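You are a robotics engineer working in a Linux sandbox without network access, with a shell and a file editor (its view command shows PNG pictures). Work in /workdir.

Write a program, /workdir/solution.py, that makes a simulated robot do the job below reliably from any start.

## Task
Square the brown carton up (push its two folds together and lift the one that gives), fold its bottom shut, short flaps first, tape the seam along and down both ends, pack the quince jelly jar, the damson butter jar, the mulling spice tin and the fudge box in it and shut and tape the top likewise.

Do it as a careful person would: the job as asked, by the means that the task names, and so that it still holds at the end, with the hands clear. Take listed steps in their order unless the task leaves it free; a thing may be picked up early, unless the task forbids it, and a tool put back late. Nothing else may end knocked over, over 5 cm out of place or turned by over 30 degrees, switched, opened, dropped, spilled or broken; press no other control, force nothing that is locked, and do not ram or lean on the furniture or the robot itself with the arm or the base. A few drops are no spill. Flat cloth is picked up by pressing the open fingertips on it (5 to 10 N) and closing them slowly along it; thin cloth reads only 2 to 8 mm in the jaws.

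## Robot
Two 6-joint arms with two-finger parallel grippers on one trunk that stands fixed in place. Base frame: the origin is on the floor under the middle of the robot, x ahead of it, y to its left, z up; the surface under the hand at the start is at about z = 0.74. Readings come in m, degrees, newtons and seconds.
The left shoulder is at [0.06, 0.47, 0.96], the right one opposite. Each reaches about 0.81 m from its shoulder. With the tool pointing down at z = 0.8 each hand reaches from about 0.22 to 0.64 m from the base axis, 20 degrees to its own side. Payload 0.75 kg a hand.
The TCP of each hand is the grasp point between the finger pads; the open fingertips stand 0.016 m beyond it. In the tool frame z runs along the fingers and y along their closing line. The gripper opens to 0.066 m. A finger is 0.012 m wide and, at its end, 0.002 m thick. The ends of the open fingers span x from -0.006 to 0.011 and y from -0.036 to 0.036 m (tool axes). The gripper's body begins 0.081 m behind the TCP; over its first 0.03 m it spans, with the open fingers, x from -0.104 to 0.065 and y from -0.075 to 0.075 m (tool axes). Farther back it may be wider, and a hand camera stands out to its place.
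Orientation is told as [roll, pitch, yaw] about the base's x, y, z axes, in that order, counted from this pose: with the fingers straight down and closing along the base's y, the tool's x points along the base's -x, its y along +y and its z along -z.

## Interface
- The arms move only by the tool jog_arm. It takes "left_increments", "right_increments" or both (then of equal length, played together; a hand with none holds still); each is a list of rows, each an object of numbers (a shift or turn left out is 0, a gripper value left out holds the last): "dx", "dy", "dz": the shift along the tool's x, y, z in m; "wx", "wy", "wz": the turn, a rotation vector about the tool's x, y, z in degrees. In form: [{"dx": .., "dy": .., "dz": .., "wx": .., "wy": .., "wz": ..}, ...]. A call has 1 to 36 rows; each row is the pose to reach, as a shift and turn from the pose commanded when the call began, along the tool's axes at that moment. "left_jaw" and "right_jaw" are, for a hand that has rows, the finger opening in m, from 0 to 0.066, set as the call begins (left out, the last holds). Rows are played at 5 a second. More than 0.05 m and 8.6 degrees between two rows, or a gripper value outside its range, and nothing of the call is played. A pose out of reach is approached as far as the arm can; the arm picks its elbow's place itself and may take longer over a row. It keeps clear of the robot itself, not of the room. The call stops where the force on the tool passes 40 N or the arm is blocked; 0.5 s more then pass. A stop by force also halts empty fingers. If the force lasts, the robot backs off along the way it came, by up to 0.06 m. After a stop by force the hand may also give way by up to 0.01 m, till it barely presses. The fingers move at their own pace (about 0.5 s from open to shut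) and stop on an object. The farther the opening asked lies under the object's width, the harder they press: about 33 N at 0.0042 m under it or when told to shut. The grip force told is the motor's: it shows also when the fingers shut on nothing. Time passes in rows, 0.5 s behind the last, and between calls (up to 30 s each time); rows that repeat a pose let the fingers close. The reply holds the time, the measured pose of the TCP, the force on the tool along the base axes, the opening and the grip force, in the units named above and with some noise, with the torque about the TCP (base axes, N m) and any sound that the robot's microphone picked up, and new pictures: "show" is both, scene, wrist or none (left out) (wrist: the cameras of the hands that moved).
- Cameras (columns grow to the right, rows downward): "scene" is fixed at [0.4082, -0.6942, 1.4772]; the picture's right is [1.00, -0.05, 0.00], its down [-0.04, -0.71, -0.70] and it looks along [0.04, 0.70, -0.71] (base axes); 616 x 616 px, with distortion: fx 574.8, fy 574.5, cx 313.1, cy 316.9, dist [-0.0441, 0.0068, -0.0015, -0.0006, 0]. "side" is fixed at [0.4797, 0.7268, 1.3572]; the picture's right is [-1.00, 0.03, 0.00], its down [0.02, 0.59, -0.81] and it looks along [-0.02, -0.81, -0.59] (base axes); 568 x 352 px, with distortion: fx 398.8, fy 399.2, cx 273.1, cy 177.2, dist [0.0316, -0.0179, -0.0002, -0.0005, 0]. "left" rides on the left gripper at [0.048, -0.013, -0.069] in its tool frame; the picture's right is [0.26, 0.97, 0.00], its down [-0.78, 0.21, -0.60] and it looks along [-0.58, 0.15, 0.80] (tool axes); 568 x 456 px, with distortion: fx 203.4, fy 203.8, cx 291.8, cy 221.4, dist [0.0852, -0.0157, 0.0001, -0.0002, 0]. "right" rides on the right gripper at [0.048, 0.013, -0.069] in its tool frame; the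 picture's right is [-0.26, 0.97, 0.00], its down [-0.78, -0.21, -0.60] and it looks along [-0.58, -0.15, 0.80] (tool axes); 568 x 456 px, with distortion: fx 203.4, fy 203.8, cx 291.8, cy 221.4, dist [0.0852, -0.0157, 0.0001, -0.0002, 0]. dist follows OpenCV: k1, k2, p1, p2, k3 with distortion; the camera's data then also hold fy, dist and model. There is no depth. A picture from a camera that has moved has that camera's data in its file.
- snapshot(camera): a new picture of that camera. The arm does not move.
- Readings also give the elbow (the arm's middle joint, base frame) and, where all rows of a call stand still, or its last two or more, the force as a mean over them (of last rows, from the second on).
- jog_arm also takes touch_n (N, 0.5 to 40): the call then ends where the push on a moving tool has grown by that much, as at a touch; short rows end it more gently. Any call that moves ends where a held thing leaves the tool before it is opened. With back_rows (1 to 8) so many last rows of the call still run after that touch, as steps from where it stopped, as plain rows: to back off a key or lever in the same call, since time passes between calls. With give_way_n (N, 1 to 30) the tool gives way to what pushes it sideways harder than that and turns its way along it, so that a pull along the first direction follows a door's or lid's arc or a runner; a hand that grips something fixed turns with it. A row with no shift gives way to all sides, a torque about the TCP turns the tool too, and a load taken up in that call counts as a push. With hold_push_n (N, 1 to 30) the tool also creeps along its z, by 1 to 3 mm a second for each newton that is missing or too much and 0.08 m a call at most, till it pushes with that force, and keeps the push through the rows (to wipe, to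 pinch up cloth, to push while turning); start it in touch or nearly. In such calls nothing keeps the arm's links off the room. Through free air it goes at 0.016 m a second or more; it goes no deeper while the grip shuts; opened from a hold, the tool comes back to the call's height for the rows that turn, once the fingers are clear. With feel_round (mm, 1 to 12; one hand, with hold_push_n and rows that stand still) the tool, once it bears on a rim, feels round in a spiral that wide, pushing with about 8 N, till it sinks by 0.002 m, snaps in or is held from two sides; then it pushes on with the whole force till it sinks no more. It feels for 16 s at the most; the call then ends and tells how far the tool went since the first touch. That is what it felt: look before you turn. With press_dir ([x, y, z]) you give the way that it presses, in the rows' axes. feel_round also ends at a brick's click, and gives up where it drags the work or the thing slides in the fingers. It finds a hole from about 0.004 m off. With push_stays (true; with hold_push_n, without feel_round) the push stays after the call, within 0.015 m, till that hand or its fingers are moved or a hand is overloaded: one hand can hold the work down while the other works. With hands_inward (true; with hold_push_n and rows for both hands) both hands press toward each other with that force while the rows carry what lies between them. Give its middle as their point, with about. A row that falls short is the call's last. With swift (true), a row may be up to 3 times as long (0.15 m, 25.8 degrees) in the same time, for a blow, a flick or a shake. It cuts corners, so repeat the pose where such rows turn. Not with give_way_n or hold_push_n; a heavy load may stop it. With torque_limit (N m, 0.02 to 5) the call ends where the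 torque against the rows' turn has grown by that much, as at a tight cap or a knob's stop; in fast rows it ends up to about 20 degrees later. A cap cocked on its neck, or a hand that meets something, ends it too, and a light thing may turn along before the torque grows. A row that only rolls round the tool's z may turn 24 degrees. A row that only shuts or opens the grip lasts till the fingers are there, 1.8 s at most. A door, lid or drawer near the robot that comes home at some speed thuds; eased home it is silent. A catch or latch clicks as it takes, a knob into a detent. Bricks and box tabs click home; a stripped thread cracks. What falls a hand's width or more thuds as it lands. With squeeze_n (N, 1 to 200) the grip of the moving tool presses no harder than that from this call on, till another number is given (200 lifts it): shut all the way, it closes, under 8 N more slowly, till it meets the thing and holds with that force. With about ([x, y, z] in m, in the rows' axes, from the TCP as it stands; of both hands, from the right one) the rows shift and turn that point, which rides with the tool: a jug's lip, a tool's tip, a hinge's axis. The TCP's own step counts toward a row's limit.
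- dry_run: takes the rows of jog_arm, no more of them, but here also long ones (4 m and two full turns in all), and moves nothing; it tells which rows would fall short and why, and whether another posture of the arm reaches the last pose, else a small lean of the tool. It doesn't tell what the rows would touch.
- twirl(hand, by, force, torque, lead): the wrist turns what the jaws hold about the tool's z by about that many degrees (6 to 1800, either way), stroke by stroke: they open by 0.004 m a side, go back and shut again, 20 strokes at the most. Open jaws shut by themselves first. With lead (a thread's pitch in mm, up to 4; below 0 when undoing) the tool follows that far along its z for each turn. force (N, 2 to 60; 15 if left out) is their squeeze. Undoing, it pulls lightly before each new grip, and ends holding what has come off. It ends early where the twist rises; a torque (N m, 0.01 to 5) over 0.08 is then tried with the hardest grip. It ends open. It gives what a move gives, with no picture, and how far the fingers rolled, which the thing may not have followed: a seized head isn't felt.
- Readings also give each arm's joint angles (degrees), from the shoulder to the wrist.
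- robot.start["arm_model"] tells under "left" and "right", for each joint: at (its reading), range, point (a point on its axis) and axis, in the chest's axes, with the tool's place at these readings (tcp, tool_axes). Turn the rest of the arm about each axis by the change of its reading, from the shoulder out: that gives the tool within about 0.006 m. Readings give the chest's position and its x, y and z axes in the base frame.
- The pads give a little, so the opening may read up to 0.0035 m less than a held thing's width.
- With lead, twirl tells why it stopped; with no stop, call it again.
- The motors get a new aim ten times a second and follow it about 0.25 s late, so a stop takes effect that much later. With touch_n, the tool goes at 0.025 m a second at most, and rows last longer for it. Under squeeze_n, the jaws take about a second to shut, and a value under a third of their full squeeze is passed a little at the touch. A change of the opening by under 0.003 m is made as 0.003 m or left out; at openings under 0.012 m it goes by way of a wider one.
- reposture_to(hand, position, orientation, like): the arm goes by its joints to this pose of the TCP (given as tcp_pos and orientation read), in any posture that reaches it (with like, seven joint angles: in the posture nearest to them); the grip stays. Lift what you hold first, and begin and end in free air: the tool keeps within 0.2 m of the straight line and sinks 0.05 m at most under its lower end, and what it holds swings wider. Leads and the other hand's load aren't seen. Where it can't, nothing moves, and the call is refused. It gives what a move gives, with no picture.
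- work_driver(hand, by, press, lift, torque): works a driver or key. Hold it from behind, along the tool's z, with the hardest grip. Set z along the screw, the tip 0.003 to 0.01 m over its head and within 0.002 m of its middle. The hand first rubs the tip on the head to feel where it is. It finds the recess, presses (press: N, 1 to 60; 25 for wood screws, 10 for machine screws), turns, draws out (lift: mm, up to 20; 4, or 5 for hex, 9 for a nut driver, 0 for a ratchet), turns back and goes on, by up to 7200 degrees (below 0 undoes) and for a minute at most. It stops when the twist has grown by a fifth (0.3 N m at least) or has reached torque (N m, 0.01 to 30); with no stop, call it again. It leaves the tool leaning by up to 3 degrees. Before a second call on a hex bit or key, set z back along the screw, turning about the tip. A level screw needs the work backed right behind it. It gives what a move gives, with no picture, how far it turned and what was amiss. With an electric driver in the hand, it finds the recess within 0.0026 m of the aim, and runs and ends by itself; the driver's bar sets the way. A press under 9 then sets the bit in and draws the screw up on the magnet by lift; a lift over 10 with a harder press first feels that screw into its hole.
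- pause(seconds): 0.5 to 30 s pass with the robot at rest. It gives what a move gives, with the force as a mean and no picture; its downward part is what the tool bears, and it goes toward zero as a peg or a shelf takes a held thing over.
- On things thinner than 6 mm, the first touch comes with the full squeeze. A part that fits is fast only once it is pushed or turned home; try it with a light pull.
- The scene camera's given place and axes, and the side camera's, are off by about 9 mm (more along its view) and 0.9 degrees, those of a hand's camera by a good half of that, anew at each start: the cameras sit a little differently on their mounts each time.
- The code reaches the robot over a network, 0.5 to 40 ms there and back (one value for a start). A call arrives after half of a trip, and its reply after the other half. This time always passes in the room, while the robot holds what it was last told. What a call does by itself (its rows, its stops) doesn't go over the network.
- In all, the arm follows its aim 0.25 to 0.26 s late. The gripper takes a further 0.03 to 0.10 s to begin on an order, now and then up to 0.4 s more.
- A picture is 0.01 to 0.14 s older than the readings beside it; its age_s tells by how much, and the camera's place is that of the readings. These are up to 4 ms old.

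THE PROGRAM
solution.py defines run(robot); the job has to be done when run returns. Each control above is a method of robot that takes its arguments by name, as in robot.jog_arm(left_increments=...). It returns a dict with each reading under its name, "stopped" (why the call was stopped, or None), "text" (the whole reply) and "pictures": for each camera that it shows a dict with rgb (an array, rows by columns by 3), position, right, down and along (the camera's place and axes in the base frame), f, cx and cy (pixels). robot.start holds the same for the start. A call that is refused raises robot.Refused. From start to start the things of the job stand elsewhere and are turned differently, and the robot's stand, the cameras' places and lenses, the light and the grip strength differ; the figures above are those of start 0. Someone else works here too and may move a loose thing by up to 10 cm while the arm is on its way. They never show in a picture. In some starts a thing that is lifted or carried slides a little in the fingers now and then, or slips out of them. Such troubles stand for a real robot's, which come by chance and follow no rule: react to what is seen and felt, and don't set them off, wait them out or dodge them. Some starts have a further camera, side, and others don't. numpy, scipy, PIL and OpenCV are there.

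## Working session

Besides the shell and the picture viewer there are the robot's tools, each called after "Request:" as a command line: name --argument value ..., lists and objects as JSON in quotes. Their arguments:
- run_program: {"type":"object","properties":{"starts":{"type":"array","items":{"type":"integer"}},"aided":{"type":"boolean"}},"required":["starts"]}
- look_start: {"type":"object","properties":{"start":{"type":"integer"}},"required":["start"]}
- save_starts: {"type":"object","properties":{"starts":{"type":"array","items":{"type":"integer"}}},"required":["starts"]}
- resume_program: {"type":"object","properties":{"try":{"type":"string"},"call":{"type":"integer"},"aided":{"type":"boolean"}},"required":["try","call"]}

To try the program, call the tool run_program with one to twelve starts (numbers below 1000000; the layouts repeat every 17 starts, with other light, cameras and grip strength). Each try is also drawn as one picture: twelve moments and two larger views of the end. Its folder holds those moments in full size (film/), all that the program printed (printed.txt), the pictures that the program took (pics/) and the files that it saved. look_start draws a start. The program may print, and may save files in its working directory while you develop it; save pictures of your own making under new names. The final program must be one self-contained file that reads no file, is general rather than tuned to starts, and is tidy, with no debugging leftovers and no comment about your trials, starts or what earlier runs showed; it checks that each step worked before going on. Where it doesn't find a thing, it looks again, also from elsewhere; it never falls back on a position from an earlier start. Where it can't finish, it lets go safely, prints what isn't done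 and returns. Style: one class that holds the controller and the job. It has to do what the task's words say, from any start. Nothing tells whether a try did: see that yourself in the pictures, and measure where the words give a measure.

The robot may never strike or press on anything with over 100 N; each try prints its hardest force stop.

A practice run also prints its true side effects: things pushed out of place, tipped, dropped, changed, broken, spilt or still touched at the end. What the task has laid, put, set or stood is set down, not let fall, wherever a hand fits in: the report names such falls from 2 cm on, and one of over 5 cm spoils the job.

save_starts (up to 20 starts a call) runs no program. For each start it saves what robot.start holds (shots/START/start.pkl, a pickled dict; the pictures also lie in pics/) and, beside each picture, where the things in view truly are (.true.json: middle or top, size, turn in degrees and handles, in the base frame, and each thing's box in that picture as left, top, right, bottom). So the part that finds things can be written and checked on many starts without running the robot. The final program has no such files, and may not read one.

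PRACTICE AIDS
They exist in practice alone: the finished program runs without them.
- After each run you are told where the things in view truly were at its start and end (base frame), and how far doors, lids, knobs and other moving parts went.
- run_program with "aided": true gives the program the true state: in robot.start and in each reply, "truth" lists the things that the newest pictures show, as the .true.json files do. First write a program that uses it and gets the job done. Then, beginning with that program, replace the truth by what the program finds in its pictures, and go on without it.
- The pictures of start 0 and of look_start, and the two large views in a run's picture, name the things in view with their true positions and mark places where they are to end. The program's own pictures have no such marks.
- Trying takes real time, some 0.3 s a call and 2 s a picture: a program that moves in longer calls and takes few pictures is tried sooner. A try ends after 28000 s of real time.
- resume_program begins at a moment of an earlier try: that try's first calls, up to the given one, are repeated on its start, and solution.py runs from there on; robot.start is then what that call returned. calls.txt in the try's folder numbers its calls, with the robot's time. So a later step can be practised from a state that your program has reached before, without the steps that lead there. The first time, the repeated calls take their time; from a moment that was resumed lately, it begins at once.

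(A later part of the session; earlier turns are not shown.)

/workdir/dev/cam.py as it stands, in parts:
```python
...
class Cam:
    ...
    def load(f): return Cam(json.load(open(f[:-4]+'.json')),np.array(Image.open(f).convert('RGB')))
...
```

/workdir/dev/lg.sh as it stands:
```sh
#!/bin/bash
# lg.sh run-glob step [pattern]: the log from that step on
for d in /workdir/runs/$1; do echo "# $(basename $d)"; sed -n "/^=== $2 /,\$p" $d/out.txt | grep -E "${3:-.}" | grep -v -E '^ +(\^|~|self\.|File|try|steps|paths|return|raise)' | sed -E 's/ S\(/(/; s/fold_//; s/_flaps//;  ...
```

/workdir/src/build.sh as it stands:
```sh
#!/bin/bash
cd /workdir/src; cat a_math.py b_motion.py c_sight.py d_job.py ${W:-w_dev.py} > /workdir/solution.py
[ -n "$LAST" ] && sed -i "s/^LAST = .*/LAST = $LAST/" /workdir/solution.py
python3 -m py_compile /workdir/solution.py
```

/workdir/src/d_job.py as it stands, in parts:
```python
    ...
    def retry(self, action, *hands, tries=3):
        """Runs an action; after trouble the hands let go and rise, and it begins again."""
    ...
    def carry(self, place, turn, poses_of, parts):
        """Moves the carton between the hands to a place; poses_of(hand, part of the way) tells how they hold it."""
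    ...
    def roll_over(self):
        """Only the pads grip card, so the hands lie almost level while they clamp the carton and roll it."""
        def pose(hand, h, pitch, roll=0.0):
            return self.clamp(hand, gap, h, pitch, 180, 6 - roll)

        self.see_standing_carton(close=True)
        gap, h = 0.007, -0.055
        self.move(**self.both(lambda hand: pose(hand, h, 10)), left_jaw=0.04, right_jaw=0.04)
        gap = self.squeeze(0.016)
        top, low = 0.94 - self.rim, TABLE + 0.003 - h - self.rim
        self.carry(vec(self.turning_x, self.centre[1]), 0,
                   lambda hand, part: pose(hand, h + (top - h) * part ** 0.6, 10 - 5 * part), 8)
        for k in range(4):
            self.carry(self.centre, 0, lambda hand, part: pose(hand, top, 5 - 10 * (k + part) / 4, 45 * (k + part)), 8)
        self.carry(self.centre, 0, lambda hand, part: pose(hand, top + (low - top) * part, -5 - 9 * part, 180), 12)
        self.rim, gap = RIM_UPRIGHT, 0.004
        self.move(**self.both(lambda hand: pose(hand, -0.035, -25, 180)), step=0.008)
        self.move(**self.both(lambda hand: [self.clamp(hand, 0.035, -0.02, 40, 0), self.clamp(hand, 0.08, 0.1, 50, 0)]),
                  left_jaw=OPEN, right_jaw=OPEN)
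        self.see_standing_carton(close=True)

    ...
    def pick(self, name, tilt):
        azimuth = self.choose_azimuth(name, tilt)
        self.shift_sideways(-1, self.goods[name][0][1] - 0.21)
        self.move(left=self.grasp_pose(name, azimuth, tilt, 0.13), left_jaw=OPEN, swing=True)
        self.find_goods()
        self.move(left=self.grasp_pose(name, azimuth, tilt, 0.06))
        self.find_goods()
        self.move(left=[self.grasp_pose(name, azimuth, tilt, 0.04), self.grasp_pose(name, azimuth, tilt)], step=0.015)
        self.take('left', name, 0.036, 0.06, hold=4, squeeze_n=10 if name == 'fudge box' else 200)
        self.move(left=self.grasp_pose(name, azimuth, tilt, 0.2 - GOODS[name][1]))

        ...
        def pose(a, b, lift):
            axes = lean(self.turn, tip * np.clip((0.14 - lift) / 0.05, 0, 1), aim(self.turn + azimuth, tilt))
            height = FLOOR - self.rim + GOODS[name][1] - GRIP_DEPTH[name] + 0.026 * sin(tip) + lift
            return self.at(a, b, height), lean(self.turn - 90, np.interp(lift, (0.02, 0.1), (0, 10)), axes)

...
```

Request:
resume_program --try "054_start16" --call 225 --aided true

```text
start 16: the program ran to its end; ended at 294 s after 22 calls; force stops 0; side effects: none; picture: runs/056_start16/film.png
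truly, at the start (base frame, m): brown carton middle [0.37, -0.19, 0.742], turned -90.0 degrees; quince jelly jar middle [0.45, 0.175, 0.784], turned -84.0 degrees; brown carton inside top [0.325, -0.19, 0.818], turned -90.0 degrees; damson butter jar middle [0.45, 0.085, 0.784], turned -84.0 degrees; mulling spice tin middle [0.35, 0.175, 0.773], turned -98.0 degrees; fudge box middle [0.35, 0.085, 0.766], turned -87.0 degrees; preserves board middle [0.4, 0.13, 0.744], turned -90.0 degrees; brown carton left bottom flap middle [0.285, -0.155, 0.748], turned to 0.0 degrees (shut 90.0, open 0.0); brown carton left wall middle [0.37, -0.155, 0.748], turned to 2.0 degrees (shut 90.0, open 0.0); brown carton front bottom flap middle [0.281, -0.19, 0.742], turned to 0.0 degrees (shut 90.0, open 0.0); brown carton left top flap middle [0.455, -0.155, 0.748], turned to 0.0 degrees (shut 90.0, open 0.0); brown carton back bottom flap middle [0.281, -0.34, 0.751], turned to 0.0 degrees (shut 90.0, open 0.0); brown carton back wall middle [0.37, -0.34, 0.751], turned to 178.0 degrees (shut 90.0, open 0.0); brown carton front top flap middle [0.459, -0.19, 0.742], turned to 0.0 degrees (shut 90.0, open 0.0); brown carton right bottom flap middle [0.285, -0.375, 0.744], turned to -0.0 degrees (shut 90.0, open 0.0); brown carton right wall middle [0.37, -0.375, 0.744], turned to 2.0 degrees (shut 90.0, open 0.0)
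truly, at the end (base frame, m): brown carton middle [0.353, -0.211, 0.793], turned -178.0 degrees; quince jelly jar middle [0.45, 0.175, 0.784], turned -84.0 degrees; brown carton inside top [0.351, -0.134, 0.748], turned -178.0 degrees; damson butter jar middle [0.45, 0.085, 0.784], turned -84.0 degrees; mulling spice tin middle [0.35, 0.175, 0.773], turned -98.0 degrees; fudge box middle [0.345, 0.087, 0.766], turned -85.0 degrees; brown carton back top flap middle [0.343, -0.027, 0.867], turned to -51.9 degrees (shut 90.0, open 0.0); brown carton front top flap middle [0.354, -0.242, 0.865], turned to -56.0 degrees (shut 90.0, open 0.0); preserves board middle [0.4, 0.13, 0.744], turned -90.0 degrees; brown carton back wall middle [0.344, -0.057, 0.792], turned to 91.6 degrees (shut 90.0, open 0.0); brown carton back bottom flap middle [0.345, -0.096, 0.742], turned to 90.1 degrees (shut 90.0, open 0.0); brown carton right top flap middle [0.237, -0.138, 0.878], turned to 0.0 degrees (shut 90.0, open 0.0); brown carton left top flap middle [0.46, -0.13, 0.878], turned to -0.0 degrees (shut 90.0, open 0.0); brown carton left wall middle [0.46, -0.131, 0.793], turned to 88.4 degrees (shut 90.0, open 0.0); brown carton right wall middle [0.237, -0.138, 0.793], turned to 88.4 degrees (shut 90.0, open 0.0); brown carton left bottom flap middle [0.422, -0.133, 0.746], turned to 89.8 degrees (shut 90.0, open 0.0)
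truly, parts that move: brown carton left bottom flap turns from 90 (shut) to 0 (open) degrees: 0 at the start, 0 to 89.8 on the way, 89.8 at the end; brown carton left wall turns from 90 (shut) to 0 (open) degrees: 2 at the start, 2 to 88.4 on the way, 88.4 at the end; brown carton front bottom flap turns from 90 (shut) to 0 (open) degrees: 0 at the start, 0 to 89.8 on the way, 89.8 at the end; brown carton left top flap turns from 90 (shut) to 0 (open) degrees: 0 at the start, 0 to 0 on the way, -0 at the end; brown carton back bottom flap turns from 90 (shut) to 0 (open) degrees: 0 at the start, 0 to 90.1 on the way, 90.1 at the end; brown carton back wall turns from 90 (shut) to 0 (open) degrees: 178 at the start, 91.6 to 178 on the way, 91.6 at the end; brown carton front top flap turns from 90 (shut) to 0 (open) degrees: 0 at the start, -111.9 to 1.2 on the way, -56 at the end; brown carton right bottom flap turns from 90 (shut) to 0 (open) degrees: -0 at the start, -0 to 89.8 on the way, 89.8 at the end
```

```bash
cd /workdir; W=170 dev/lg.sh "056*" 8 | grep -v -E "pick:|place:" 
```

```text
# 056_start16
=== 8 spread the top flaps call=225 W=0
[226] spread:742(350,-136,793) A0 t90 sk-2 F0 L1 N0 R1 |l e=[2 2 1] F=[-12 16 -4] w=66 |r e=[1 -1 0] F=[4 1 -4] w=66
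 see(350,-136,793) A0 t90 sk-2 F0 L1 N0 R1 
[231] spread:744(349,-135,793) A2 t90 sk-2 F0 L-104 N0 R-112 |l e=[0 -2 7] F=[-10 16 6] w=65 |r e=[3 -1 4] F=[3 -2 10] w=66
[232] spread:746(348,-134,793) A2 t90 sk-1 F0 L-52 N0 R-56 |l e=[0 0 -5] F=[0 -2 -7] w=66 |r e=[0 -1 -3] F=[0 1 -8] w=66
[233] spread:747(348,-134,793) A2 t90 sk-1 F0 L-52 N0 R-56 |l e=[0 1 -3] F=[11 -13 5] w=66 |r e=[1 0 -2] F=[12 0 0] w=66
 see(348,-134,793) A2 t90 sk-1 F0 L-52 N0 R-56 
=== 9 pack the fudge box call=237 W=56
=== FAILED Traceback (most recent call last):
RuntimeError: the fudge box slipped out of the fingers
```

```bash
cd /workdir; W=250 dev/lg.sh "056*" 9; python3 - <<'E'
import pickle
L=pickle.load(open('/workdir/runs/056_start16/log.pkl','rb'))
for l in L[-6:-4]: print(l['L']['text'][:700])
E
```

```text
# 056_start16
=== 9 pack the fudge box call=237 W=56
[238] pick:771(348,-134,793) A2 t90 sk-1 F0 L-52 N0 R-56 |l e=[1 -1 1] F=[1 -1 4] w=66
[241] pick:773(348,-134,793) A2 t90 sk-1 F0 L-52 N0 R-56 |l e=[1 -2 3] F=[2 -2 5] w=66
[244] pick:775(348,-134,793) A2 t90 sk-1 F0 L-52 N0 R-56 |l e=[1 -2 2] F=[2 -2 5] w=66
[245] pick:776(348,-134,793) A2 t90 sk-1 F0 L-52 N0 R-56 |l e=[-1 -2 -1] F=[2 -2 6] w=50
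[247] pick:777(348,-134,793) A2 t90 sk-1 F0 L-52 N0 R-56 |r e=[1 0 0] F=[5 2 -5] w=66
[247] pick:777(348,-134,793) A2 t90 sk-1 F0 L-52 N0 R-56 |l e=[0 0 0] F=[0 0 1] w=12
=== FAILED Traceback (most recent call last):
RuntimeError: the fudge box slipped out of the fingers
taken
taken
```

```bash
cd /workdir/src; python3 - <<'E'
s=open('d_job.py').read()
import re
s=re.sub(r"self\.pick\(('[a-z ]+'), (\d+)\)", r"self.retry(lambda: self.pick(\1, \2), 'left')", s)
s=s.replace("squeeze_n=10 if name == 'fudge box' else 200","squeeze_n=12 if name == 'fudge box' else 200")
s=s.replace('''        for k in range(4):
            self.carry(self.centre, 0, lambda hand, part: pose(hand, top, 5 - 10 * (k + part) / 4, 45 * (k + part)), 8)
''','''        self.carry(self.centre, 0, lambda hand, part: pose(hand, top, 5 - 10 * part, 180 * part), 32)
''')
open('d_job.py','w').write(s)
E
bash build.sh; python3 fake2.py 16 2>&1 | head -1
```

```text
16 ok 508; 
```

Request:
run_program --starts '[0,1,2,4,5,6,7,10,11,12,14,15]' --aided true

```text
start 0: the program ran to its end; ended at 399 s after 345 calls; force stops 1, the hardest at 40 N; side effects: gift carton left top is still touched; picture: runs/057_start0/film.png
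truly, at the start (base frame, m): brown carton middle [0.47, -0.14, 0.742], turned -90.0 degrees; quince jelly jar middle [0.616, 0.315, 0.784], turned -86.0 degrees; brown carton inside top [0.425, -0.14, 0.818], turned -90.0 degrees; damson butter jar middle [0.614, 0.225, 0.784], turned -86.0 degrees; mulling spice tin middle [0.516, 0.318, 0.773], turned -100.0 degrees; fudge box middle [0.514, 0.228, 0.766], turned -89.0 degrees; brown carton left bottom flap middle [0.385, -0.105, 0.748], turned to 0.0 degrees (shut 90.0, open 0.0); brown carton front bottom flap middle [0.381, -0.14, 0.742], turned to 0.0 degrees (shut 90.0, open 0.0); brown carton left wall middle [0.47, -0.105, 0.748], turned to 2.0 degrees (shut 90.0, open 0.0); brown carton back bottom flap middle [0.381, -0.29, 0.751], turned to 0.0 degrees (shut 90.0, open 0.0); brown carton left top flap middle [0.555, -0.105, 0.748], turned to 0.0 degrees (shut 90.0, open 0.0); brown carton front top flap middle [0.559, -0.14, 0.742], turned to 0.0 degrees (shut 90.0, open 0.0); brown carton back wall middle [0.47, -0.29, 0.751], turned to 178.0 degrees (shut 90.0, open 0.0); brown carton right bottom flap middle [0.385, -0.325, 0.744], turned to -0.0 degrees (shut 90.0, open 0.0); brown carton right wall middle [0.47, -0.325, 0.744], turned to 2.0 degrees (shut 90.0, open 0.0); brown carton back top flap middle [0.559, -0.29, 0.751], turned to 0.0 degrees (shut 90.0, open 0.0)
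truly, at the end (base frame, m): brown carton middle [0.364, -0.207, 0.792], turned 131.0 degrees; quince jelly jar middle [0.442, -0.129, 0.78], turned -179.0 degrees; brown carton inside top [0.422, -0.156, 0.748], turned 131.0 degrees; damson butter jar middle [0.382, -0.107, 0.783], turned 69.0 degrees; mulling spice tin middle [0.39, -0.174, 0.769], turned 168.0 degrees; fudge box middle [0.448, -0.214, 0.765], turned 131.0 degrees; brown carton right top flap middle [0.348, -0.071, 0.877], turned to 1.6 degrees (shut 90.0, open 0.0); brown carton left top flap middle [0.493, -0.238, 0.877], turned to 2.4 degrees (shut 90.0, open 0.0); brown carton right wall middle [0.347, -0.07, 0.792], turned to 88.5 degrees (shut 90.0, open 0.0); brown carton front top flap middle [0.368, -0.204, 0.881], turned to 7.0 degrees (shut 90.0, open 0.0); brown carton left wall middle [0.494, -0.239, 0.792], turned to 88.5 degrees (shut 90.0, open 0.0); brown carton back top flap middle [0.474, -0.106, 0.881], turned to 6.8 degrees (shut 90.0, open 0.0); brown carton right bottom flap middle [0.373, -0.099, 0.746], turned to 89.9 degrees (shut 90.0, open 0.0); brown carton left bottom flap middle [0.468, -0.211, 0.746], turned to 89.9 degrees (shut 90.0, open 0.0); brown carton back wall middle [0.478, -0.103, 0.792], turned to 91.5 degrees (shut 90.0, open 0.0); brown carton front bottom flap middle [0.393, -0.182, 0.742], turned to 90.2 degrees (shut 90.0, open 0.0)
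truly, parts that move: brown carton left bottom flap turns from 90 (shut) to 0 (open) degrees: 0 at the start, 0 to 104.6 on the way, 89.9 at the end; brown carton front bottom flap turns from 90 (shut) to 0 (open) degrees: 0 at the start, -4.3 to 90.3 on the way, 90.2 at the end; brown carton left wall turns from 90 (shut) to 0 (open) degrees: 2 at the start, 2 to 135 on the way, 88.5 at the end; brown carton back bottom flap turns from 90 (shut) to 0 (open) degrees: 0 at the start, 0 to 90.3 on the way, 90.2 at the end; brown carton left top flap turns from 90 (shut) to 0 (open) degrees: 0 at the start, -0.9 to 2.4 on the way, 2.4 at the end; brown carton front top flap turns from 90 (shut) to 0 (open) degrees: 0 at the start, -109.8 to 53.4 on the way, 7 at the end; brown carton back wall turns from 90 (shut) to 0 (open) degrees: 178 at the start, 45 to 178 on the way, 91.5 at the end; brown carton right bottom flap turns from 90 (shut) to 0 (open) degrees: -0 at the start, -0 to 102.1 on the way, 89.9 at the end

start 1: the program ran to its end; ended at 393 s after 354 calls; force stops 1, the hardest at 40 N; side effects: gift carton left top is still touched; gift carton right top is still touched; picture: runs/057_start1/film.png
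truly, at the start (base frame, m): brown carton middle [0.42, -0.14, 0.742], turned -90.0 degrees; quince jelly jar middle [0.458, 0.311, 0.784], turned -84.0 degrees; brown carton inside top [0.375, -0.14, 0.818], turned -90.0 degrees; damson butter jar middle [0.459, 0.221, 0.784], turned -84.0 degrees; mulling spice tin middle [0.358, 0.31, 0.773], turned -98.0 degrees; fudge box middle [0.359, 0.22, 0.766], turned -87.0 degrees; brown carton left bottom flap middle [0.335, -0.105, 0.748], turned to 0.0 degrees (shut 90.0, open 0.0); brown carton front bottom flap middle [0.331, -0.14, 0.742], turned to 0.0 degrees (shut 90.0, open 0.0); preserves board middle [0.409, 0.265, 0.744], turned -90.0 degrees; brown carton left wall middle [0.42, -0.105, 0.748], turned to 2.0 degrees (shut 90.0, open 0.0); brown carton back bottom flap middle [0.331, -0.29, 0.751], turned to 0.0 degrees (shut 90.0, open 0.0); brown carton right bottom flap middle [0.335, -0.325, 0.744], turned to -0.0 degrees (shut 90.0, open 0.0); brown carton back wall middle [0.42, -0.29, 0.751], turned to 178.0 degrees (shut 90.0, open 0.0); brown carton left top flap middle [0.505, -0.105, 0.748], turned to 0.0 degrees (shut 90.0, open 0.0); brown carton front top flap middle [0.509, -0.14, 0.742], turned to 0.0 degrees (shut 90.0, open 0.0); brown carton right wall middle [0.42, -0.325, 0.744], turned to 2.0 degrees (shut 90.0, open 0.0)
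truly, at the end (base frame, m): brown carton middle [0.339, -0.217, 0.792], turned 147.0 degrees; quince jelly jar middle [0.396, -0.119, 0.78], turned -162.0 degrees; brown carton inside top [0.381, -0.153, 0.748], turned 147.0 degrees; damson butter jar middle [0.334, -0.101, 0.783], turned 95.0 degrees; mulling spice tin middle [0.365, -0.174, 0.769], turned -175.0 degrees; fudge box middle [0.434, -0.191, 0.765], turned 147.0 degrees; brown carton right top flap middle [0.289, -0.093, 0.877], turned to 2.4 degrees (shut 90.0, open 0.0); brown carton left top flap middle [0.473, -0.213, 0.877], turned to 2.4 degrees (shut 90.0, open 0.0); brown carton right wall middle [0.287, -0.092, 0.792], turned to 89.9 degrees (shut 90.0, open 0.0); brown carton front top flap middle [0.342, -0.213, 0.881], turned to 7.5 degrees (shut 90.0, open 0.0); brown carton back top flap middle [0.421, -0.092, 0.881], turned to 6.7 degrees (shut 90.0, open 0.0); brown carton left wall middle [0.475, -0.214, 0.792], turned to 89.9 degrees (shut 90.0, open 0.0); brown carton right bottom flap middle [0.319, -0.113, 0.746], turned to 89.9 degrees (shut 90.0, open 0.0); brown carton left bottom flap middle [0.443, -0.193, 0.746], turned to 89.9 degrees (shut 90.0, open 0.0); brown carton back wall middle [0.423, -0.089, 0.792], turned to 90.1 degrees (shut 90.0, open 0.0); brown carton front bottom flap middle [0.36, -0.185, 0.742], turned to 90.2 degrees (shut 90.0, open 0.0)
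truly, parts that move: brown carton left bottom flap turns from 90 (shut) to 0 (open) degrees: 0 at the start, 0 to 112.9 on the way, 89.9 at the end; brown carton front bottom flap turns from 90 (shut) to 0 (open) degrees: 0 at the start, -4.1 to 90.3 on the way, 90.2 at the end; brown carton left wall turns from 90 (shut) to 0 (open) degrees: 2 at the start, 2 to 135 on the way, 89.9 at the end; brown carton back bottom flap turns from 90 (shut) to 0 (open) degrees: 0 at the start, -1.5 to 90.3 on the way, 90.2 at the end; brown carton right bottom flap turns from 90 (shut) to 0 (open) degrees: -0 at the start, -0 to 97.9 on the way, 89.9 at the end; brown carton back wall turns from 90 (shut) to 0 (open) degrees: 178 at the start, 45 to 178 on the way, 90.1 at the end; brown carton left top flap turns from 90 (shut) to 0 (open) degrees: 0 at the start, -3.4 to 2.4 on the way, 2.4 at the end; brown carton front top flap turns from 90 (shut) to 0 (open) degrees: 0 at the start, -110.5 to 56.6 on the way, 7.5 at the end

start 2: the program ran to its end; ended at 404 s after 365 calls; force stops 1, the hardest at 40 N; side effects: gift carton left top is still touched; picture: runs/057_start2/film.png
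truly, at the start (base frame, m): brown carton middle [0.47, -0.19, 0.742], turned -90.0 degrees; quince jelly jar middle [0.487, 0.152, 0.784], turned 154.0 degrees; brown carton inside top [0.425, -0.19, 0.818], turned -90.0 degrees; damson butter jar middle [0.41, 0.199, 0.784], turned 154.0 degrees; mulling spice tin middle [0.54, 0.237, 0.773], turned 140.0 degrees; fudge box middle [0.463, 0.284, 0.766], turned 151.0 degrees; preserves board middle [0.475, 0.218, 0.744], turned 148.0 degrees; brown carton left bottom flap middle [0.385, -0.155, 0.748], turned to 0.0 degrees (shut 90.0, open 0.0); brown carton front bottom flap middle [0.381, -0.19, 0.742], turned to 0.0 degrees (shut 90.0, open 0.0); brown carton left wall middle [0.47, -0.155, 0.748], turned to 2.0 degrees (shut 90.0, open 0.0); brown carton back bottom flap middle [0.381, -0.34, 0.751], turned to 0.0 degrees (shut 90.0, open 0.0); brown carton right bottom flap middle [0.385, -0.375, 0.744], turned to -0.0 degrees (shut 90.0, open 0.0); brown carton back wall middle [0.47, -0.34, 0.751], turned to 178.0 degrees (shut 90.0, open 0.0); brown carton left top flap middle [0.555, -0.155, 0.748], turned to 0.0 degrees (shut 90.0, open 0.0); brown carton front top flap middle [0.559, -0.19, 0.742], turned to 0.0 degrees (shut 90.0, open 0.0); brown carton right wall middle [0.47, -0.375, 0.744], turned to 2.0 degrees (shut 90.0, open 0.0)
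truly, at the end (base frame, m): brown carton middle [0.359, -0.21, 0.792], turned 135.0 degrees; quince jelly jar middle [0.433, -0.128, 0.78], turned 96.0 degrees; brown carton inside top [0.414, -0.156, 0.748], turned 135.0 degrees; damson butter jar middle [0.374, -0.099, 0.783], turned -34.0 degrees; mulling spice tin middle [0.389, -0.171, 0.769], turned -10.0 degrees; fudge box middle [0.453, -0.204, 0.765], turned -47.0 degrees; brown carton right top flap middle [0.335, -0.076, 0.877], turned to 1.5 degrees (shut 90.0, open 0.0); brown carton left top flap middle [0.491, -0.233, 0.877], turned to 2.4 degrees (shut 90.0, open 0.0); brown carton right wall middle [0.334, -0.075, 0.792], turned to 88.9 degrees (shut 90.0, open 0.0); brown carton front top flap middle [0.363, -0.206, 0.881], turned to 7.4 degrees (shut 90.0, open 0.0); brown carton back top flap middle [0.463, -0.103, 0.881], turned to 6.4 degrees (shut 90.0, open 0.0); brown carton left wall middle [0.492, -0.234, 0.792], turned to 88.9 degrees (shut 90.0, open 0.0); brown carton right bottom flap middle [0.361, -0.102, 0.746], turned to 89.8 degrees (shut 90.0, open 0.0); brown carton left bottom flap middle [0.464, -0.208, 0.746], turned to 89.8 degrees (shut 90.0, open 0.0); brown carton back wall middle [0.466, -0.1, 0.792], turned to 91.1 degrees (shut 90.0, open 0.0); brown carton front bottom flap middle [0.386, -0.183, 0.742], turned to 90.1 degrees (shut 90.0, open 0.0)
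truly, parts that move: brown carton left bottom flap turns from 90 (shut) to 0 (open) degrees: 0 at the start, 0 to 109.7 on the way, 89.8 at the end; brown carton front bottom flap turns from 90 (shut) to 0 (open) degrees: 0 at the start, -4.1 to 90.3 on the way, 90.1 at the end; brown carton left wall turns from 90 (shut) to 0 (open) degrees: 2 at the start, 2 to 135 on the way, 88.9 at the end; brown carton back bottom flap turns from 90 (shut) to 0 (open) degrees: 0 at the start, -2.6 to 90.3 on the way, 90.1 at the end; brown carton right bottom flap turns from 90 (shut) to 0 (open) degrees: -0 at the start, -0 to 97 on the way, 89.8 at the end; brown carton back wall turns from 90 (shut) to 0 (open) degrees: 178 at the start, 45 to 178 on the way, 91.1 at the end; brown carton left top flap turns from 90 (shut) to 0 (open) degrees: 0 at the start, -1.3 to 2.4 on the way, 2.4 at the end; brown carton front top flap turns from 90 (shut) to 0 (open) degrees: 0 at the start, -108.9 to 54.9 on the way, 7.4 at the end

start 4: the program ran to its end; ended at 162 s after 163 calls; force stops 0; side effects: none; picture: runs/057_start4/film.png
truly, at the start (base frame, m): brown carton middle [0.37, -0.04, 0.742], turned -90.0 degrees; quince jelly jar middle [0.446, 0.358, 0.784], turned -79.0 degrees; brown carton inside top [0.325, -0.04, 0.818], turned -90.0 degrees; damson butter jar middle [0.453, 0.268, 0.784], turned -79.0 degrees; mulling spice tin middle [0.347, 0.35, 0.773], turned -93.0 degrees; fudge box middle [0.354, 0.26, 0.766], turned -82.0 degrees; brown carton left wall middle [0.37, -0.005, 0.748], turned to 2.0 degrees (shut 90.0, open 0.0); brown carton left bottom flap middle [0.285, -0.005, 0.748], turned to 0.0 degrees (shut 90.0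, open 0.0); brown carton front bottom flap middle [0.281, -0.04, 0.742], turned to 0.0 degrees (shut 90.0, open 0.0); brown carton left top flap middle [0.455, -0.005, 0.748], turned to 0.0 degrees (shut 90.0, open 0.0); brown carton front top flap middle [0.459, -0.04, 0.742], turned to 0.0 degrees (shut 90.0, open 0.0); brown carton back wall middle [0.37, -0.19, 0.751], turned to 178.0 degrees (shut 90.0, open 0.0); brown carton back bottom flap middle [0.281, -0.19, 0.751], turned to 0.0 degrees (shut 90.0, open 0.0); brown carton back top flap middle [0.459, -0.19, 0.751], turned to 0.0 degrees (shut 90.0, open 0.0); preserves board middle [0.4, 0.309, 0.744], turned -85.0 degrees; carton leaflet middle [0.696, -0.008, 0.873], turned -107.0 degrees
truly, at the end (base frame, m): brown carton middle [0.397, -0.081, 0.742], turned -78.0 degrees; quince jelly jar middle [0.446, 0.358, 0.784], turned -79.0 degrees; brown carton inside top [0.354, -0.091, 0.818], turned -78.0 degrees; damson butter jar middle [0.453, 0.268, 0.784], turned -79.0 degrees; mulling spice tin middle [0.347, 0.35, 0.773], turned -93.0 degrees; fudge box middle [0.354, 0.26, 0.766], turned -82.0 degrees; brown carton back bottom flap middle [0.336, -0.215, 0.838], turned to 1.5 degrees (shut 90.0, open 0.0); brown carton back wall middle [0.423, -0.196, 0.839], turned to 141.6 degrees (shut 90.0, open 0.0); brown carton right bottom flap middle [0.351, -0.265, 0.789], turned to 0.6 degrees (shut 90.0, open 0.0); brown carton left bottom flap middle [0.303, -0.048, 0.792], turned to 0.2 degrees (shut 90.0, open 0.0); brown carton right wall middle [0.434, -0.247, 0.789], turned to 38.4 degrees (shut 90.0, open 0.0); brown carton left wall middle [0.386, -0.03, 0.792], turned to 38.4 degrees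 (shut 90.0, open 0.0); brown carton back top flap middle [0.509, -0.177, 0.839], turned to 0.1 degrees (shut 90.0, open 0.0); brown carton left top flap middle [0.469, -0.012, 0.791], turned to 1.0 degrees (shut 90.0, open 0.0); red tape gun middle [0.427, -0.459, 0.769], turned 17.0 degrees; brown carton right top flap middle [0.517, -0.229, 0.789], turned to 0.3 degrees (shut 90.0, open 0.0)
truly, parts that move: brown carton left wall turns from 90 (shut) to 0 (open) degrees: 2 at the start, 2 to 89.8 on the way, 38.4 at the end; brown carton left bottom flap turns from 90 (shut) to 0 (open) degrees: 0 at the start, 0 to 0.2 on the way, 0.2 at the end; brown carton front bottom flap turns from 90 (shut) to 0 (open) degrees: 0 at the start, 0 to 0.4 on the way, 0.4 at the end; brown carton left top flap turns from 90 (shut) to 0 (open) degrees: 0 at the start, 0 to 1.2 on the way, 1 at the end; brown carton front top flap turns from 90 (shut) to 0 (open) degrees: 0 at the start, 0 to 4.5 on the way, 1 at the end; brown carton back wall turns from 90 (shut) to 0 (open) degrees: 178 at the start, 90.2 to 178 on the way, 141.6 at the end; brown carton back bottom flap turns from 90 (shut) to 0 (open) degrees: 0 at the start, 0 to 7.2 on the way, 1.5 at the end; brown carton back top flap turns from 90 (shut) to 0 (open) degrees: 0 at the start, 0 to 0.1 on the way, 0.1 at the end

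start 5: the program ran to its end; ended at 100 s after 103 calls; force stops 1, the hardest at 48 N; side effects: gift carton left is still touched; gift carton right bottom is still touched; picture: runs/057_start5/film.png
truly, at the start (base frame, m): brown carton middle [0.42, -0.14, 0.742], turned -90.0 degrees; quince jelly jar middle [0.538, 0.287, 0.784], turned -96.0 degrees; brown carton inside top [0.375, -0.14, 0.818], turned -90.0 degrees; damson butter jar middle [0.519, 0.199, 0.784], turned -96.0 degrees; mulling spice tin middle [0.44, 0.308, 0.773], turned -110.0 degrees; fudge box middle [0.421, 0.22, 0.766], turned -99.0 degrees; brown carton left bottom flap middle [0.335, -0.105, 0.748], turned to 0.0 degrees (shut 90.0, open 0.0); brown carton front bottom flap middle [0.331, -0.14, 0.742], turned to 0.0 degrees (shut 90.0, open 0.0); brown carton left wall middle [0.42, -0.105, 0.748], turned to 2.0 degrees (shut 90.0, open 0.0); brown carton left top flap middle [0.505, -0.105, 0.748], turned to 0.0 degrees (shut 90.0, open 0.0); brown carton front top flap middle [0.509, -0.14, 0.742], turned to 0.0 degrees (shut 90.0, open 0.0); brown carton back bottom flap middle [0.331, -0.29, 0.751], turned to 0.0 degrees (shut 90.0, open 0.0); brown carton back wall middle [0.42, -0.29, 0.751], turned to 178.0 degrees (shut 90.0, open 0.0); brown carton right bottom flap middle [0.335, -0.325, 0.744], turned to -0.0 degrees (shut 90.0, open 0.0); preserves board middle [0.48, 0.254, 0.744], turned -102.0 degrees; brown carton back top flap middle [0.509, -0.29, 0.751], turned to 0.0 degrees (shut 90.0, open 0.0)
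truly, at the end (base frame, m): brown carton middle [0.3, -0.216, 0.867], turned 0.0 degrees; quince jelly jar middle [0.538, 0.287, 0.784], turned -96.0 degrees; brown carton inside top [0.301, -0.139, 0.911], turned 0.0 degrees; damson butter jar middle [0.519, 0.199, 0.784], turned -96.0 degrees; mulling spice tin middle [0.44, 0.308, 0.773], turned -110.0 degrees; fudge box middle [0.421, 0.22, 0.766], turned -99.0 degrees; brown carton right bottom flap middle [0.428, -0.138, 0.939], turned to 47.1 degrees (shut 90.0, open 0.0); brown carton back bottom flap middle [0.38, -0.067, 0.95], turned to -29.5 degrees (shut 90.0, open 0.0); brown carton left bottom flap middle [0.229, -0.15, 0.951], turned to 1.8 degrees (shut 90.0, open 0.0); brown carton left wall middle [0.228, -0.149, 0.866], turned to 58.1 degrees (shut 90.0, open 0.0); brown carton back wall middle [0.38, -0.085, 0.867], turned to 121.9 degrees (shut 90.0, open 0.0); brown carton front bottom flap middle [0.3, -0.217, 0.955], turned to -1.3 degrees (shut 90.0, open 0.0); brown carton right wall middle [0.452, -0.152, 0.867], turned to 58.1 degrees (shut 90.0, open 0.0); brown carton left top flap middle [0.228, -0.149, 0.782], turned to 0.0 degrees (shut 90.0, open 0.0); brown carton back top flap middle [0.38, -0.086, 0.778], turned to 1.0 degrees (shut 90.0, open 0.0); brown carton right top flap middle [0.452, -0.153, 0.782], turned to -0.0 degrees (shut 90.0, open 0.0)
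truly, parts that move: brown carton left bottom flap turns from 90 (shut) to 0 (open) degrees: 0 at the start, 0 to 1.8 on the way, 1.8 at the end; brown carton front bottom flap turns from 90 (shut) to 0 (open) degrees: 0 at the start, -1.3 to 0.1 on the way, -1.3 at the end; brown carton left wall turns from 90 (shut) to 0 (open) degrees: 2 at the start, 2 to 135 on the way, 58.1 at the end; brown carton left top flap turns from 90 (shut) to 0 (open) degrees: 0 at the start, 0 to 0 on the way, 0 at the end; brown carton front top flap turns from 90 (shut) to 0 (open) degrees: 0 at the start, 0 to 2.2 on the way, 0.2 at the end; brown carton back bottom flap turns from 90 (shut) to 0 (open) degrees: 0 at the start, -29.7 to 1.3 on the way, -29.5 at the end; brown carton back wall turns from 90 (shut) to 0 (open) degrees: 178 at the start, 45 to 178 on the way, 121.9 at the end; brown carton right bottom flap turns from 90 (shut) to 0 (open) degrees: -0 at the start, -0 to 47.2 on the way, 47.1 at the end

start 6: the program ran to its end; ended at 104 s after 105 calls; force stops 1, the hardest at 40 N; side effects: gift carton back bottom is still touched; gift carton front bottom is still touched; gift carton left bottom is still touched; gift carton right bottom is still touched; picture: runs/057_start6/film.png
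truly, at the start (base frame, m): brown carton middle [0.37, -0.14, 0.742], turned -90.0 degrees; quince jelly jar middle [0.354, 0.187, 0.784], turned -173.0 degrees; brown carton inside top [0.325, -0.14, 0.818], turned -90.0 degrees; damson butter jar middle [0.264, 0.185, 0.784], turned -173.0 degrees; mulling spice tin middle [0.352, 0.287, 0.773], turned 173.0 degrees; fudge box middle [0.262, 0.285, 0.766], turned -176.0 degrees; brown carton left wall middle [0.37, -0.105, 0.748], turned to 2.0 degrees (shut 90.0, open 0.0); brown carton left top flap middle [0.455, -0.105, 0.748], turned to 0.0 degrees (shut 90.0, open 0.0); brown carton front top flap middle [0.459, -0.14, 0.742], turned to 0.0 degrees (shut 90.0, open 0.0); brown carton left bottom flap middle [0.285, -0.105, 0.748], turned to 0.0 degrees (shut 90.0, open 0.0); brown carton front bottom flap middle [0.281, -0.14, 0.742], turned to 0.0 degrees (shut 90.0, open 0.0); brown carton back wall middle [0.37, -0.29, 0.751], turned to 178.0 degrees (shut 90.0, open 0.0); brown carton back top flap middle [0.459, -0.29, 0.751], turned to 0.0 degrees (shut 90.0, open 0.0); brown carton back bottom flap middle [0.281, -0.29, 0.751], turned to 0.0 degrees (shut 90.0, open 0.0); brown carton right wall middle [0.37, -0.325, 0.744], turned to 2.0 degrees (shut 90.0, open 0.0); brown carton right top flap middle [0.455, -0.325, 0.744], turned to -0.0 degrees (shut 90.0, open 0.0)
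truly, at the end (base frame, m): brown carton middle [0.367, -0.202, 0.87], turned -15.0 degrees; quince jelly jar middle [0.354, 0.187, 0.784], turned -173.0 degrees; brown carton inside top [0.386, -0.128, 0.916], turned -15.0 degrees; damson butter jar middle [0.264, 0.185, 0.784], turned -173.0 degrees; mulling spice tin middle [0.352, 0.287, 0.773], turned 173.0 degrees; fudge box middle [0.262, 0.285, 0.766], turned -176.0 degrees; brown carton left bottom flap middle [0.317, -0.111, 0.909], turned to 100.2 degrees (shut 90.0, open 0.0); brown carton back bottom flap middle [0.403, -0.087, 0.944], turned to 57.1 degrees (shut 90.0, open 0.0); brown carton right bottom flap middle [0.461, -0.147, 0.917], turned to 95.5 degrees (shut 90.0, open 0.0); brown carton front bottom flap middle [0.364, -0.205, 0.958], turned to -2.6 degrees (shut 90.0, open 0.0); brown carton left wall middle [0.283, -0.099, 0.868], turned to 87.5 degrees (shut 90.0, open 0.0); brown carton back wall middle [0.414, -0.055, 0.873], turned to 92.5 degrees (shut 90.0, open 0.0); brown carton right wall middle [0.499, -0.158, 0.875], turned to 87.5 degrees (shut 90.0, open 0.0); brown carton front top flap middle [0.37, -0.201, 0.781], turned to -0.0 degrees (shut 90.0, open 0.0); brown carton back top flap middle [0.417, -0.054, 0.784], turned to -0.1 degrees (shut 90.0, open 0.0); brown carton left top flap middle [0.286, -0.098, 0.783], turned to 0.0 degrees (shut 90.0, open 0.0)
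truly, parts that move: brown carton left wall turns from 90 (shut) to 0 (open) degrees: 2 at the start, 2 to 135 on the way, 87.5 at the end; brown carton left top flap turns from 90 (shut) to 0 (open) degrees: 0 at the start, 0 to 0 on the way, 0 at the end; brown carton front top flap turns from 90 (shut) to 0 (open) degrees: 0 at the start, 0 to 1.8 on the way, -0 at the end; brown carton left bottom flap turns from 90 (shut) to 0 (open) degrees: 0 at the start, 0 to 107.5 on the way, 100.2 at the end; brown carton front bottom flap turns from 90 (shut) to 0 (open) degrees: 0 at the start, -3.4 to 0.2 on the way, -2.6 at the end; brown carton back wall turns from 90 (shut) to 0 (open) degrees: 178 at the start, 45 to 178 on the way, 92.5 at the end; brown carton back top flap turns from 90 (shut) to 0 (open) degrees: 0 at the start, -0.1 to 2.2 on the way, -0.1 at the end; brown carton back bottom flap turns from 90 (shut) to 0 (open) degrees: 0 at the start, 0 to 57.1 on the way, 57.1 at the end

start 7: the program ran to its end; ended at 374 s after 334 calls; force stops 1, the hardest at 40 N; side effects: gift carton left top is still touched; picture: runs/057_start7/film.png
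truly, at the start (base frame, m): brown carton middle [0.47, -0.09, 0.742], turned -90.0 degrees; quince jelly jar middle [0.573, 0.348, 0.784], turned -101.0 degrees; brown carton inside top [0.425, -0.09, 0.818], turned -90.0 degrees; damson butter jar middle [0.547, 0.262, 0.784], turned -101.0 degrees; mulling spice tin middle [0.477, 0.376, 0.773], turned -115.0 degrees; fudge box middle [0.452, 0.29, 0.766], turned -104.0 degrees; brown carton left bottom flap middle [0.385, -0.055, 0.748], turned to 0.0 degrees (shut 90.0, open 0.0); brown carton front bottom flap middle [0.381, -0.09, 0.742], turned to 0.0 degrees (shut 90.0, open 0.0); brown carton left wall middle [0.47, -0.055, 0.748], turned to 2.0 degrees (shut 90.0, open 0.0); brown carton back bottom flap middle [0.381, -0.24, 0.751], turned to 0.0 degrees (shut 90.0, open 0.0); preserves board middle [0.512, 0.319, 0.744], turned -107.0 degrees; brown carton back wall middle [0.47, -0.24, 0.751], turned to 178.0 degrees (shut 90.0, open 0.0); brown carton left top flap middle [0.555, -0.055, 0.748], turned to 0.0 degrees (shut 90.0, open 0.0); brown carton right bottom flap middle [0.385, -0.275, 0.744], turned to -0.0 degrees (shut 90.0, open 0.0); brown carton front top flap middle [0.559, -0.09, 0.742], turned to 0.0 degrees (shut 90.0, open 0.0); brown carton right wall middle [0.47, -0.275, 0.744], turned to 2.0 degrees (shut 90.0, open 0.0)
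truly, at the end (base frame, m): brown carton middle [0.35, -0.218, 0.792], turned 145.0 degrees; quince jelly jar middle [0.412, -0.119, 0.78], turned 107.0 degrees; brown carton inside top [0.394, -0.154, 0.748], turned 145.0 degrees; damson butter jar middle [0.349, -0.11, 0.783], turned 67.0 degrees; mulling spice tin middle [0.376, -0.174, 0.769], turned 92.0 degrees; fudge box middle [0.439, -0.204, 0.765], turned 146.0 degrees; brown carton right top flap middle [0.305, -0.093, 0.877], turned to 1.5 degrees (shut 90.0, open 0.0); brown carton left top flap middle [0.487, -0.219, 0.877], turned to 2.1 degrees (shut 90.0, open 0.0); brown carton right wall middle [0.305, -0.092, 0.792], turned to 92.4 degrees (shut 90.0, open 0.0); brown carton front top flap middle [0.353, -0.213, 0.881], turned to 7.9 degrees (shut 90.0, open 0.0); brown carton back top flap middle [0.44, -0.099, 0.881], turned to 7.1 degrees (shut 90.0, open 0.0); brown carton left wall middle [0.488, -0.22, 0.792], turned to 92.4 degrees (shut 90.0, open 0.0); brown carton right bottom flap middle [0.335, -0.116, 0.745], turned to 89.8 degrees (shut 90.0, open 0.0); brown carton left bottom flap middle [0.458, -0.197, 0.745], turned to 89.7 degrees (shut 90.0, open 0.0); brown carton back wall middle [0.443, -0.095, 0.792], turned to 87.6 degrees (shut 90.0, open 0.0); brown carton front bottom flap middle [0.372, -0.186, 0.742], turned to 90.1 degrees (shut 90.0, open 0.0)
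truly, parts that move: brown carton left bottom flap turns from 90 (shut) to 0 (open) degrees: 0 at the start, 0 to 99.6 on the way, 89.7 at the end; brown carton front bottom flap turns from 90 (shut) to 0 (open) degrees: 0 at the start, -3.3 to 90.3 on the way, 90.1 at the end; brown carton left wall turns from 90 (shut) to 0 (open) degrees: 2 at the start, 2 to 135 on the way, 92.4 at the end; brown carton back bottom flap turns from 90 (shut) to 0 (open) degrees: 0 at the start, -1.7 to 90.2 on the way, 90.1 at the end; brown carton back wall turns from 90 (shut) to 0 (open) degrees: 178 at the start, 45 to 178 on the way, 87.6 at the end; brown carton left top flap turns from 90 (shut) to 0 (open) degrees: 0 at the start, -2.4 to 2.1 on the way, 2.1 at the end; brown carton right bottom flap turns from 90 (shut) to 0 (open) degrees: -0 at the start, -0 to 111.4 on the way, 89.8 at the end; brown carton front top flap turns from 90 (shut) to 0 (open) degrees: 0 at the start, -112.2 to 58.4 on the way, 7.9 at the end

start 10: the program ran to its end; ended at 75 s after 77 calls; force stops 1, the hardest at 40 N; side effects: gift carton back is still touched; gift carton back bottom is still touched; gift carton front top is still touched; picture: runs/057_start10/film.png
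truly, at the start (base frame, m): brown carton middle [0.37, -0.24, 0.742], turned -90.0 degrees; quince jelly jar middle [0.421, 0.183, 0.784], turned -115.0 degrees; brown carton inside top [0.325, -0.24, 0.818], turned -90.0 degrees; damson butter jar middle [0.375, 0.106, 0.784], turned -115.0 degrees; mulling spice tin middle [0.335, 0.234, 0.773], turned -129.0 degrees; fudge box middle [0.289, 0.157, 0.766], turned -118.0 degrees; preserves board middle [0.355, 0.17, 0.744], turned -121.0 degrees; brown carton left bottom flap middle [0.285, -0.205, 0.748], turned to 0.0 degrees (shut 90.0, open 0.0); brown carton left wall middle [0.37, -0.205, 0.748], turned to 2.0 degrees (shut 90.0, open 0.0); brown carton front bottom flap middle [0.281, -0.24, 0.742], turned to 0.0 degrees (shut 90.0, open 0.0); brown carton left top flap middle [0.455, -0.205, 0.748], turned to 0.0 degrees (shut 90.0, open 0.0); brown carton front top flap middle [0.459, -0.24, 0.742], turned to 0.0 degrees (shut 90.0, open 0.0); brown carton back bottom flap middle [0.281, -0.39, 0.751], turned to 0.0 degrees (shut 90.0, open 0.0); brown carton back wall middle [0.37, -0.39, 0.751], turned to 178.0 degrees (shut 90.0, open 0.0); brown carton right bottom flap middle [0.285, -0.425, 0.744], turned to -0.0 degrees (shut 90.0, open 0.0); brown carton back top flap middle [0.459, -0.39, 0.751], turned to 0.0 degrees (shut 90.0, open 0.0)
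truly, at the end (base frame, m): brown carton middle [0.215, -0.093, 0.953], turned -29.0 degrees; quince jelly jar middle [0.421, 0.183, 0.784], turned -115.0 degrees; damson butter jar middle [0.375, 0.106, 0.784], turned -115.0 degrees; mulling spice tin middle [0.335, 0.234, 0.773], turned -129.0 degrees; fudge box middle [0.289, 0.157, 0.766], turned -118.0 degrees; brown carton back bottom flap middle [0.376, -0.033, 0.979], turned to 5.2 degrees (shut 90.0, open 0.0); brown carton back wall middle [0.338, -0.02, 0.9], turned to 126.6 degrees (shut 90.0, open 0.0); brown carton right bottom flap middle [0.401, -0.116, 0.953], turned to -0.8 degrees (shut 90.0, open 0.0); brown carton left bottom flap middle [0.227, -0.016, 1.051], turned to 0.0 degrees (shut 90.0, open 0.0); brown carton right wall middle [0.364, -0.106, 0.877], turned to 53.4 degrees (shut 90.0, open 0.0); brown carton left wall middle [0.189, -0.007, 0.975], turned to 53.4 degrees (shut 90.0, open 0.0); brown carton front bottom flap middle [0.254, -0.102, 1.032], turned to 1.0 degrees (shut 90.0, open 0.0); brown carton back top flap middle [0.299, -0.011, 0.821], turned to 0.4 degrees (shut 90.0, open 0.0); brown carton right top flap middle [0.326, -0.097, 0.802], turned to 0.3 degrees (shut 90.0, open 0.0); brown carton left top flap middle [0.152, 0.002, 0.9], turned to -1.4 degrees (shut 90.0, open 0.0); brown carton front top flap middle [0.177, -0.08, 0.873], turned to 5.2 degrees (shut 90.0, open 0.0)
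truly, parts that move: brown carton left bottom flap turns from 90 (shut) to 0 (open) degrees: 0 at the start, 0 to 0 on the way, 0 at the end; brown carton left wall turns from 90 (shut) to 0 (open) degrees: 2 at the start, 2 to 123.5 on the way, 53.4 at the end; brown carton front bottom flap turns from 90 (shut) to 0 (open) degrees: 0 at the start, 0 to 5.3 on the way, 1 at the end; brown carton left top flap turns from 90 (shut) to 0 (open) degrees: 0 at the start, -1.7 to 5.5 on the way, -1.4 at the end; brown carton front top flap turns from 90 (shut) to 0 (open) degrees: 0 at the start, 0 to 5.2 on the way, 5.2 at the end; brown carton back bottom flap turns from 90 (shut) to 0 (open) degrees: 0 at the start, -9.2 to 5.3 on the way, 5.2 at the end; brown carton back wall turns from 90 (shut) to 0 (open) degrees: 178 at the start, 56.5 to 178 on the way, 126.6 at the end; brown carton right bottom flap turns from 90 (shut) to 0 (open) degrees: -0 at the start, -0.8 to 1.9 on the way, -0.8 at the end

start 11: the program ran to its end; ended at 102 s after 103 calls; force stops 0; side effects: gift carton back bottom is still touched; gift carton front bottom is still touched; picture: runs/057_start11/film.png
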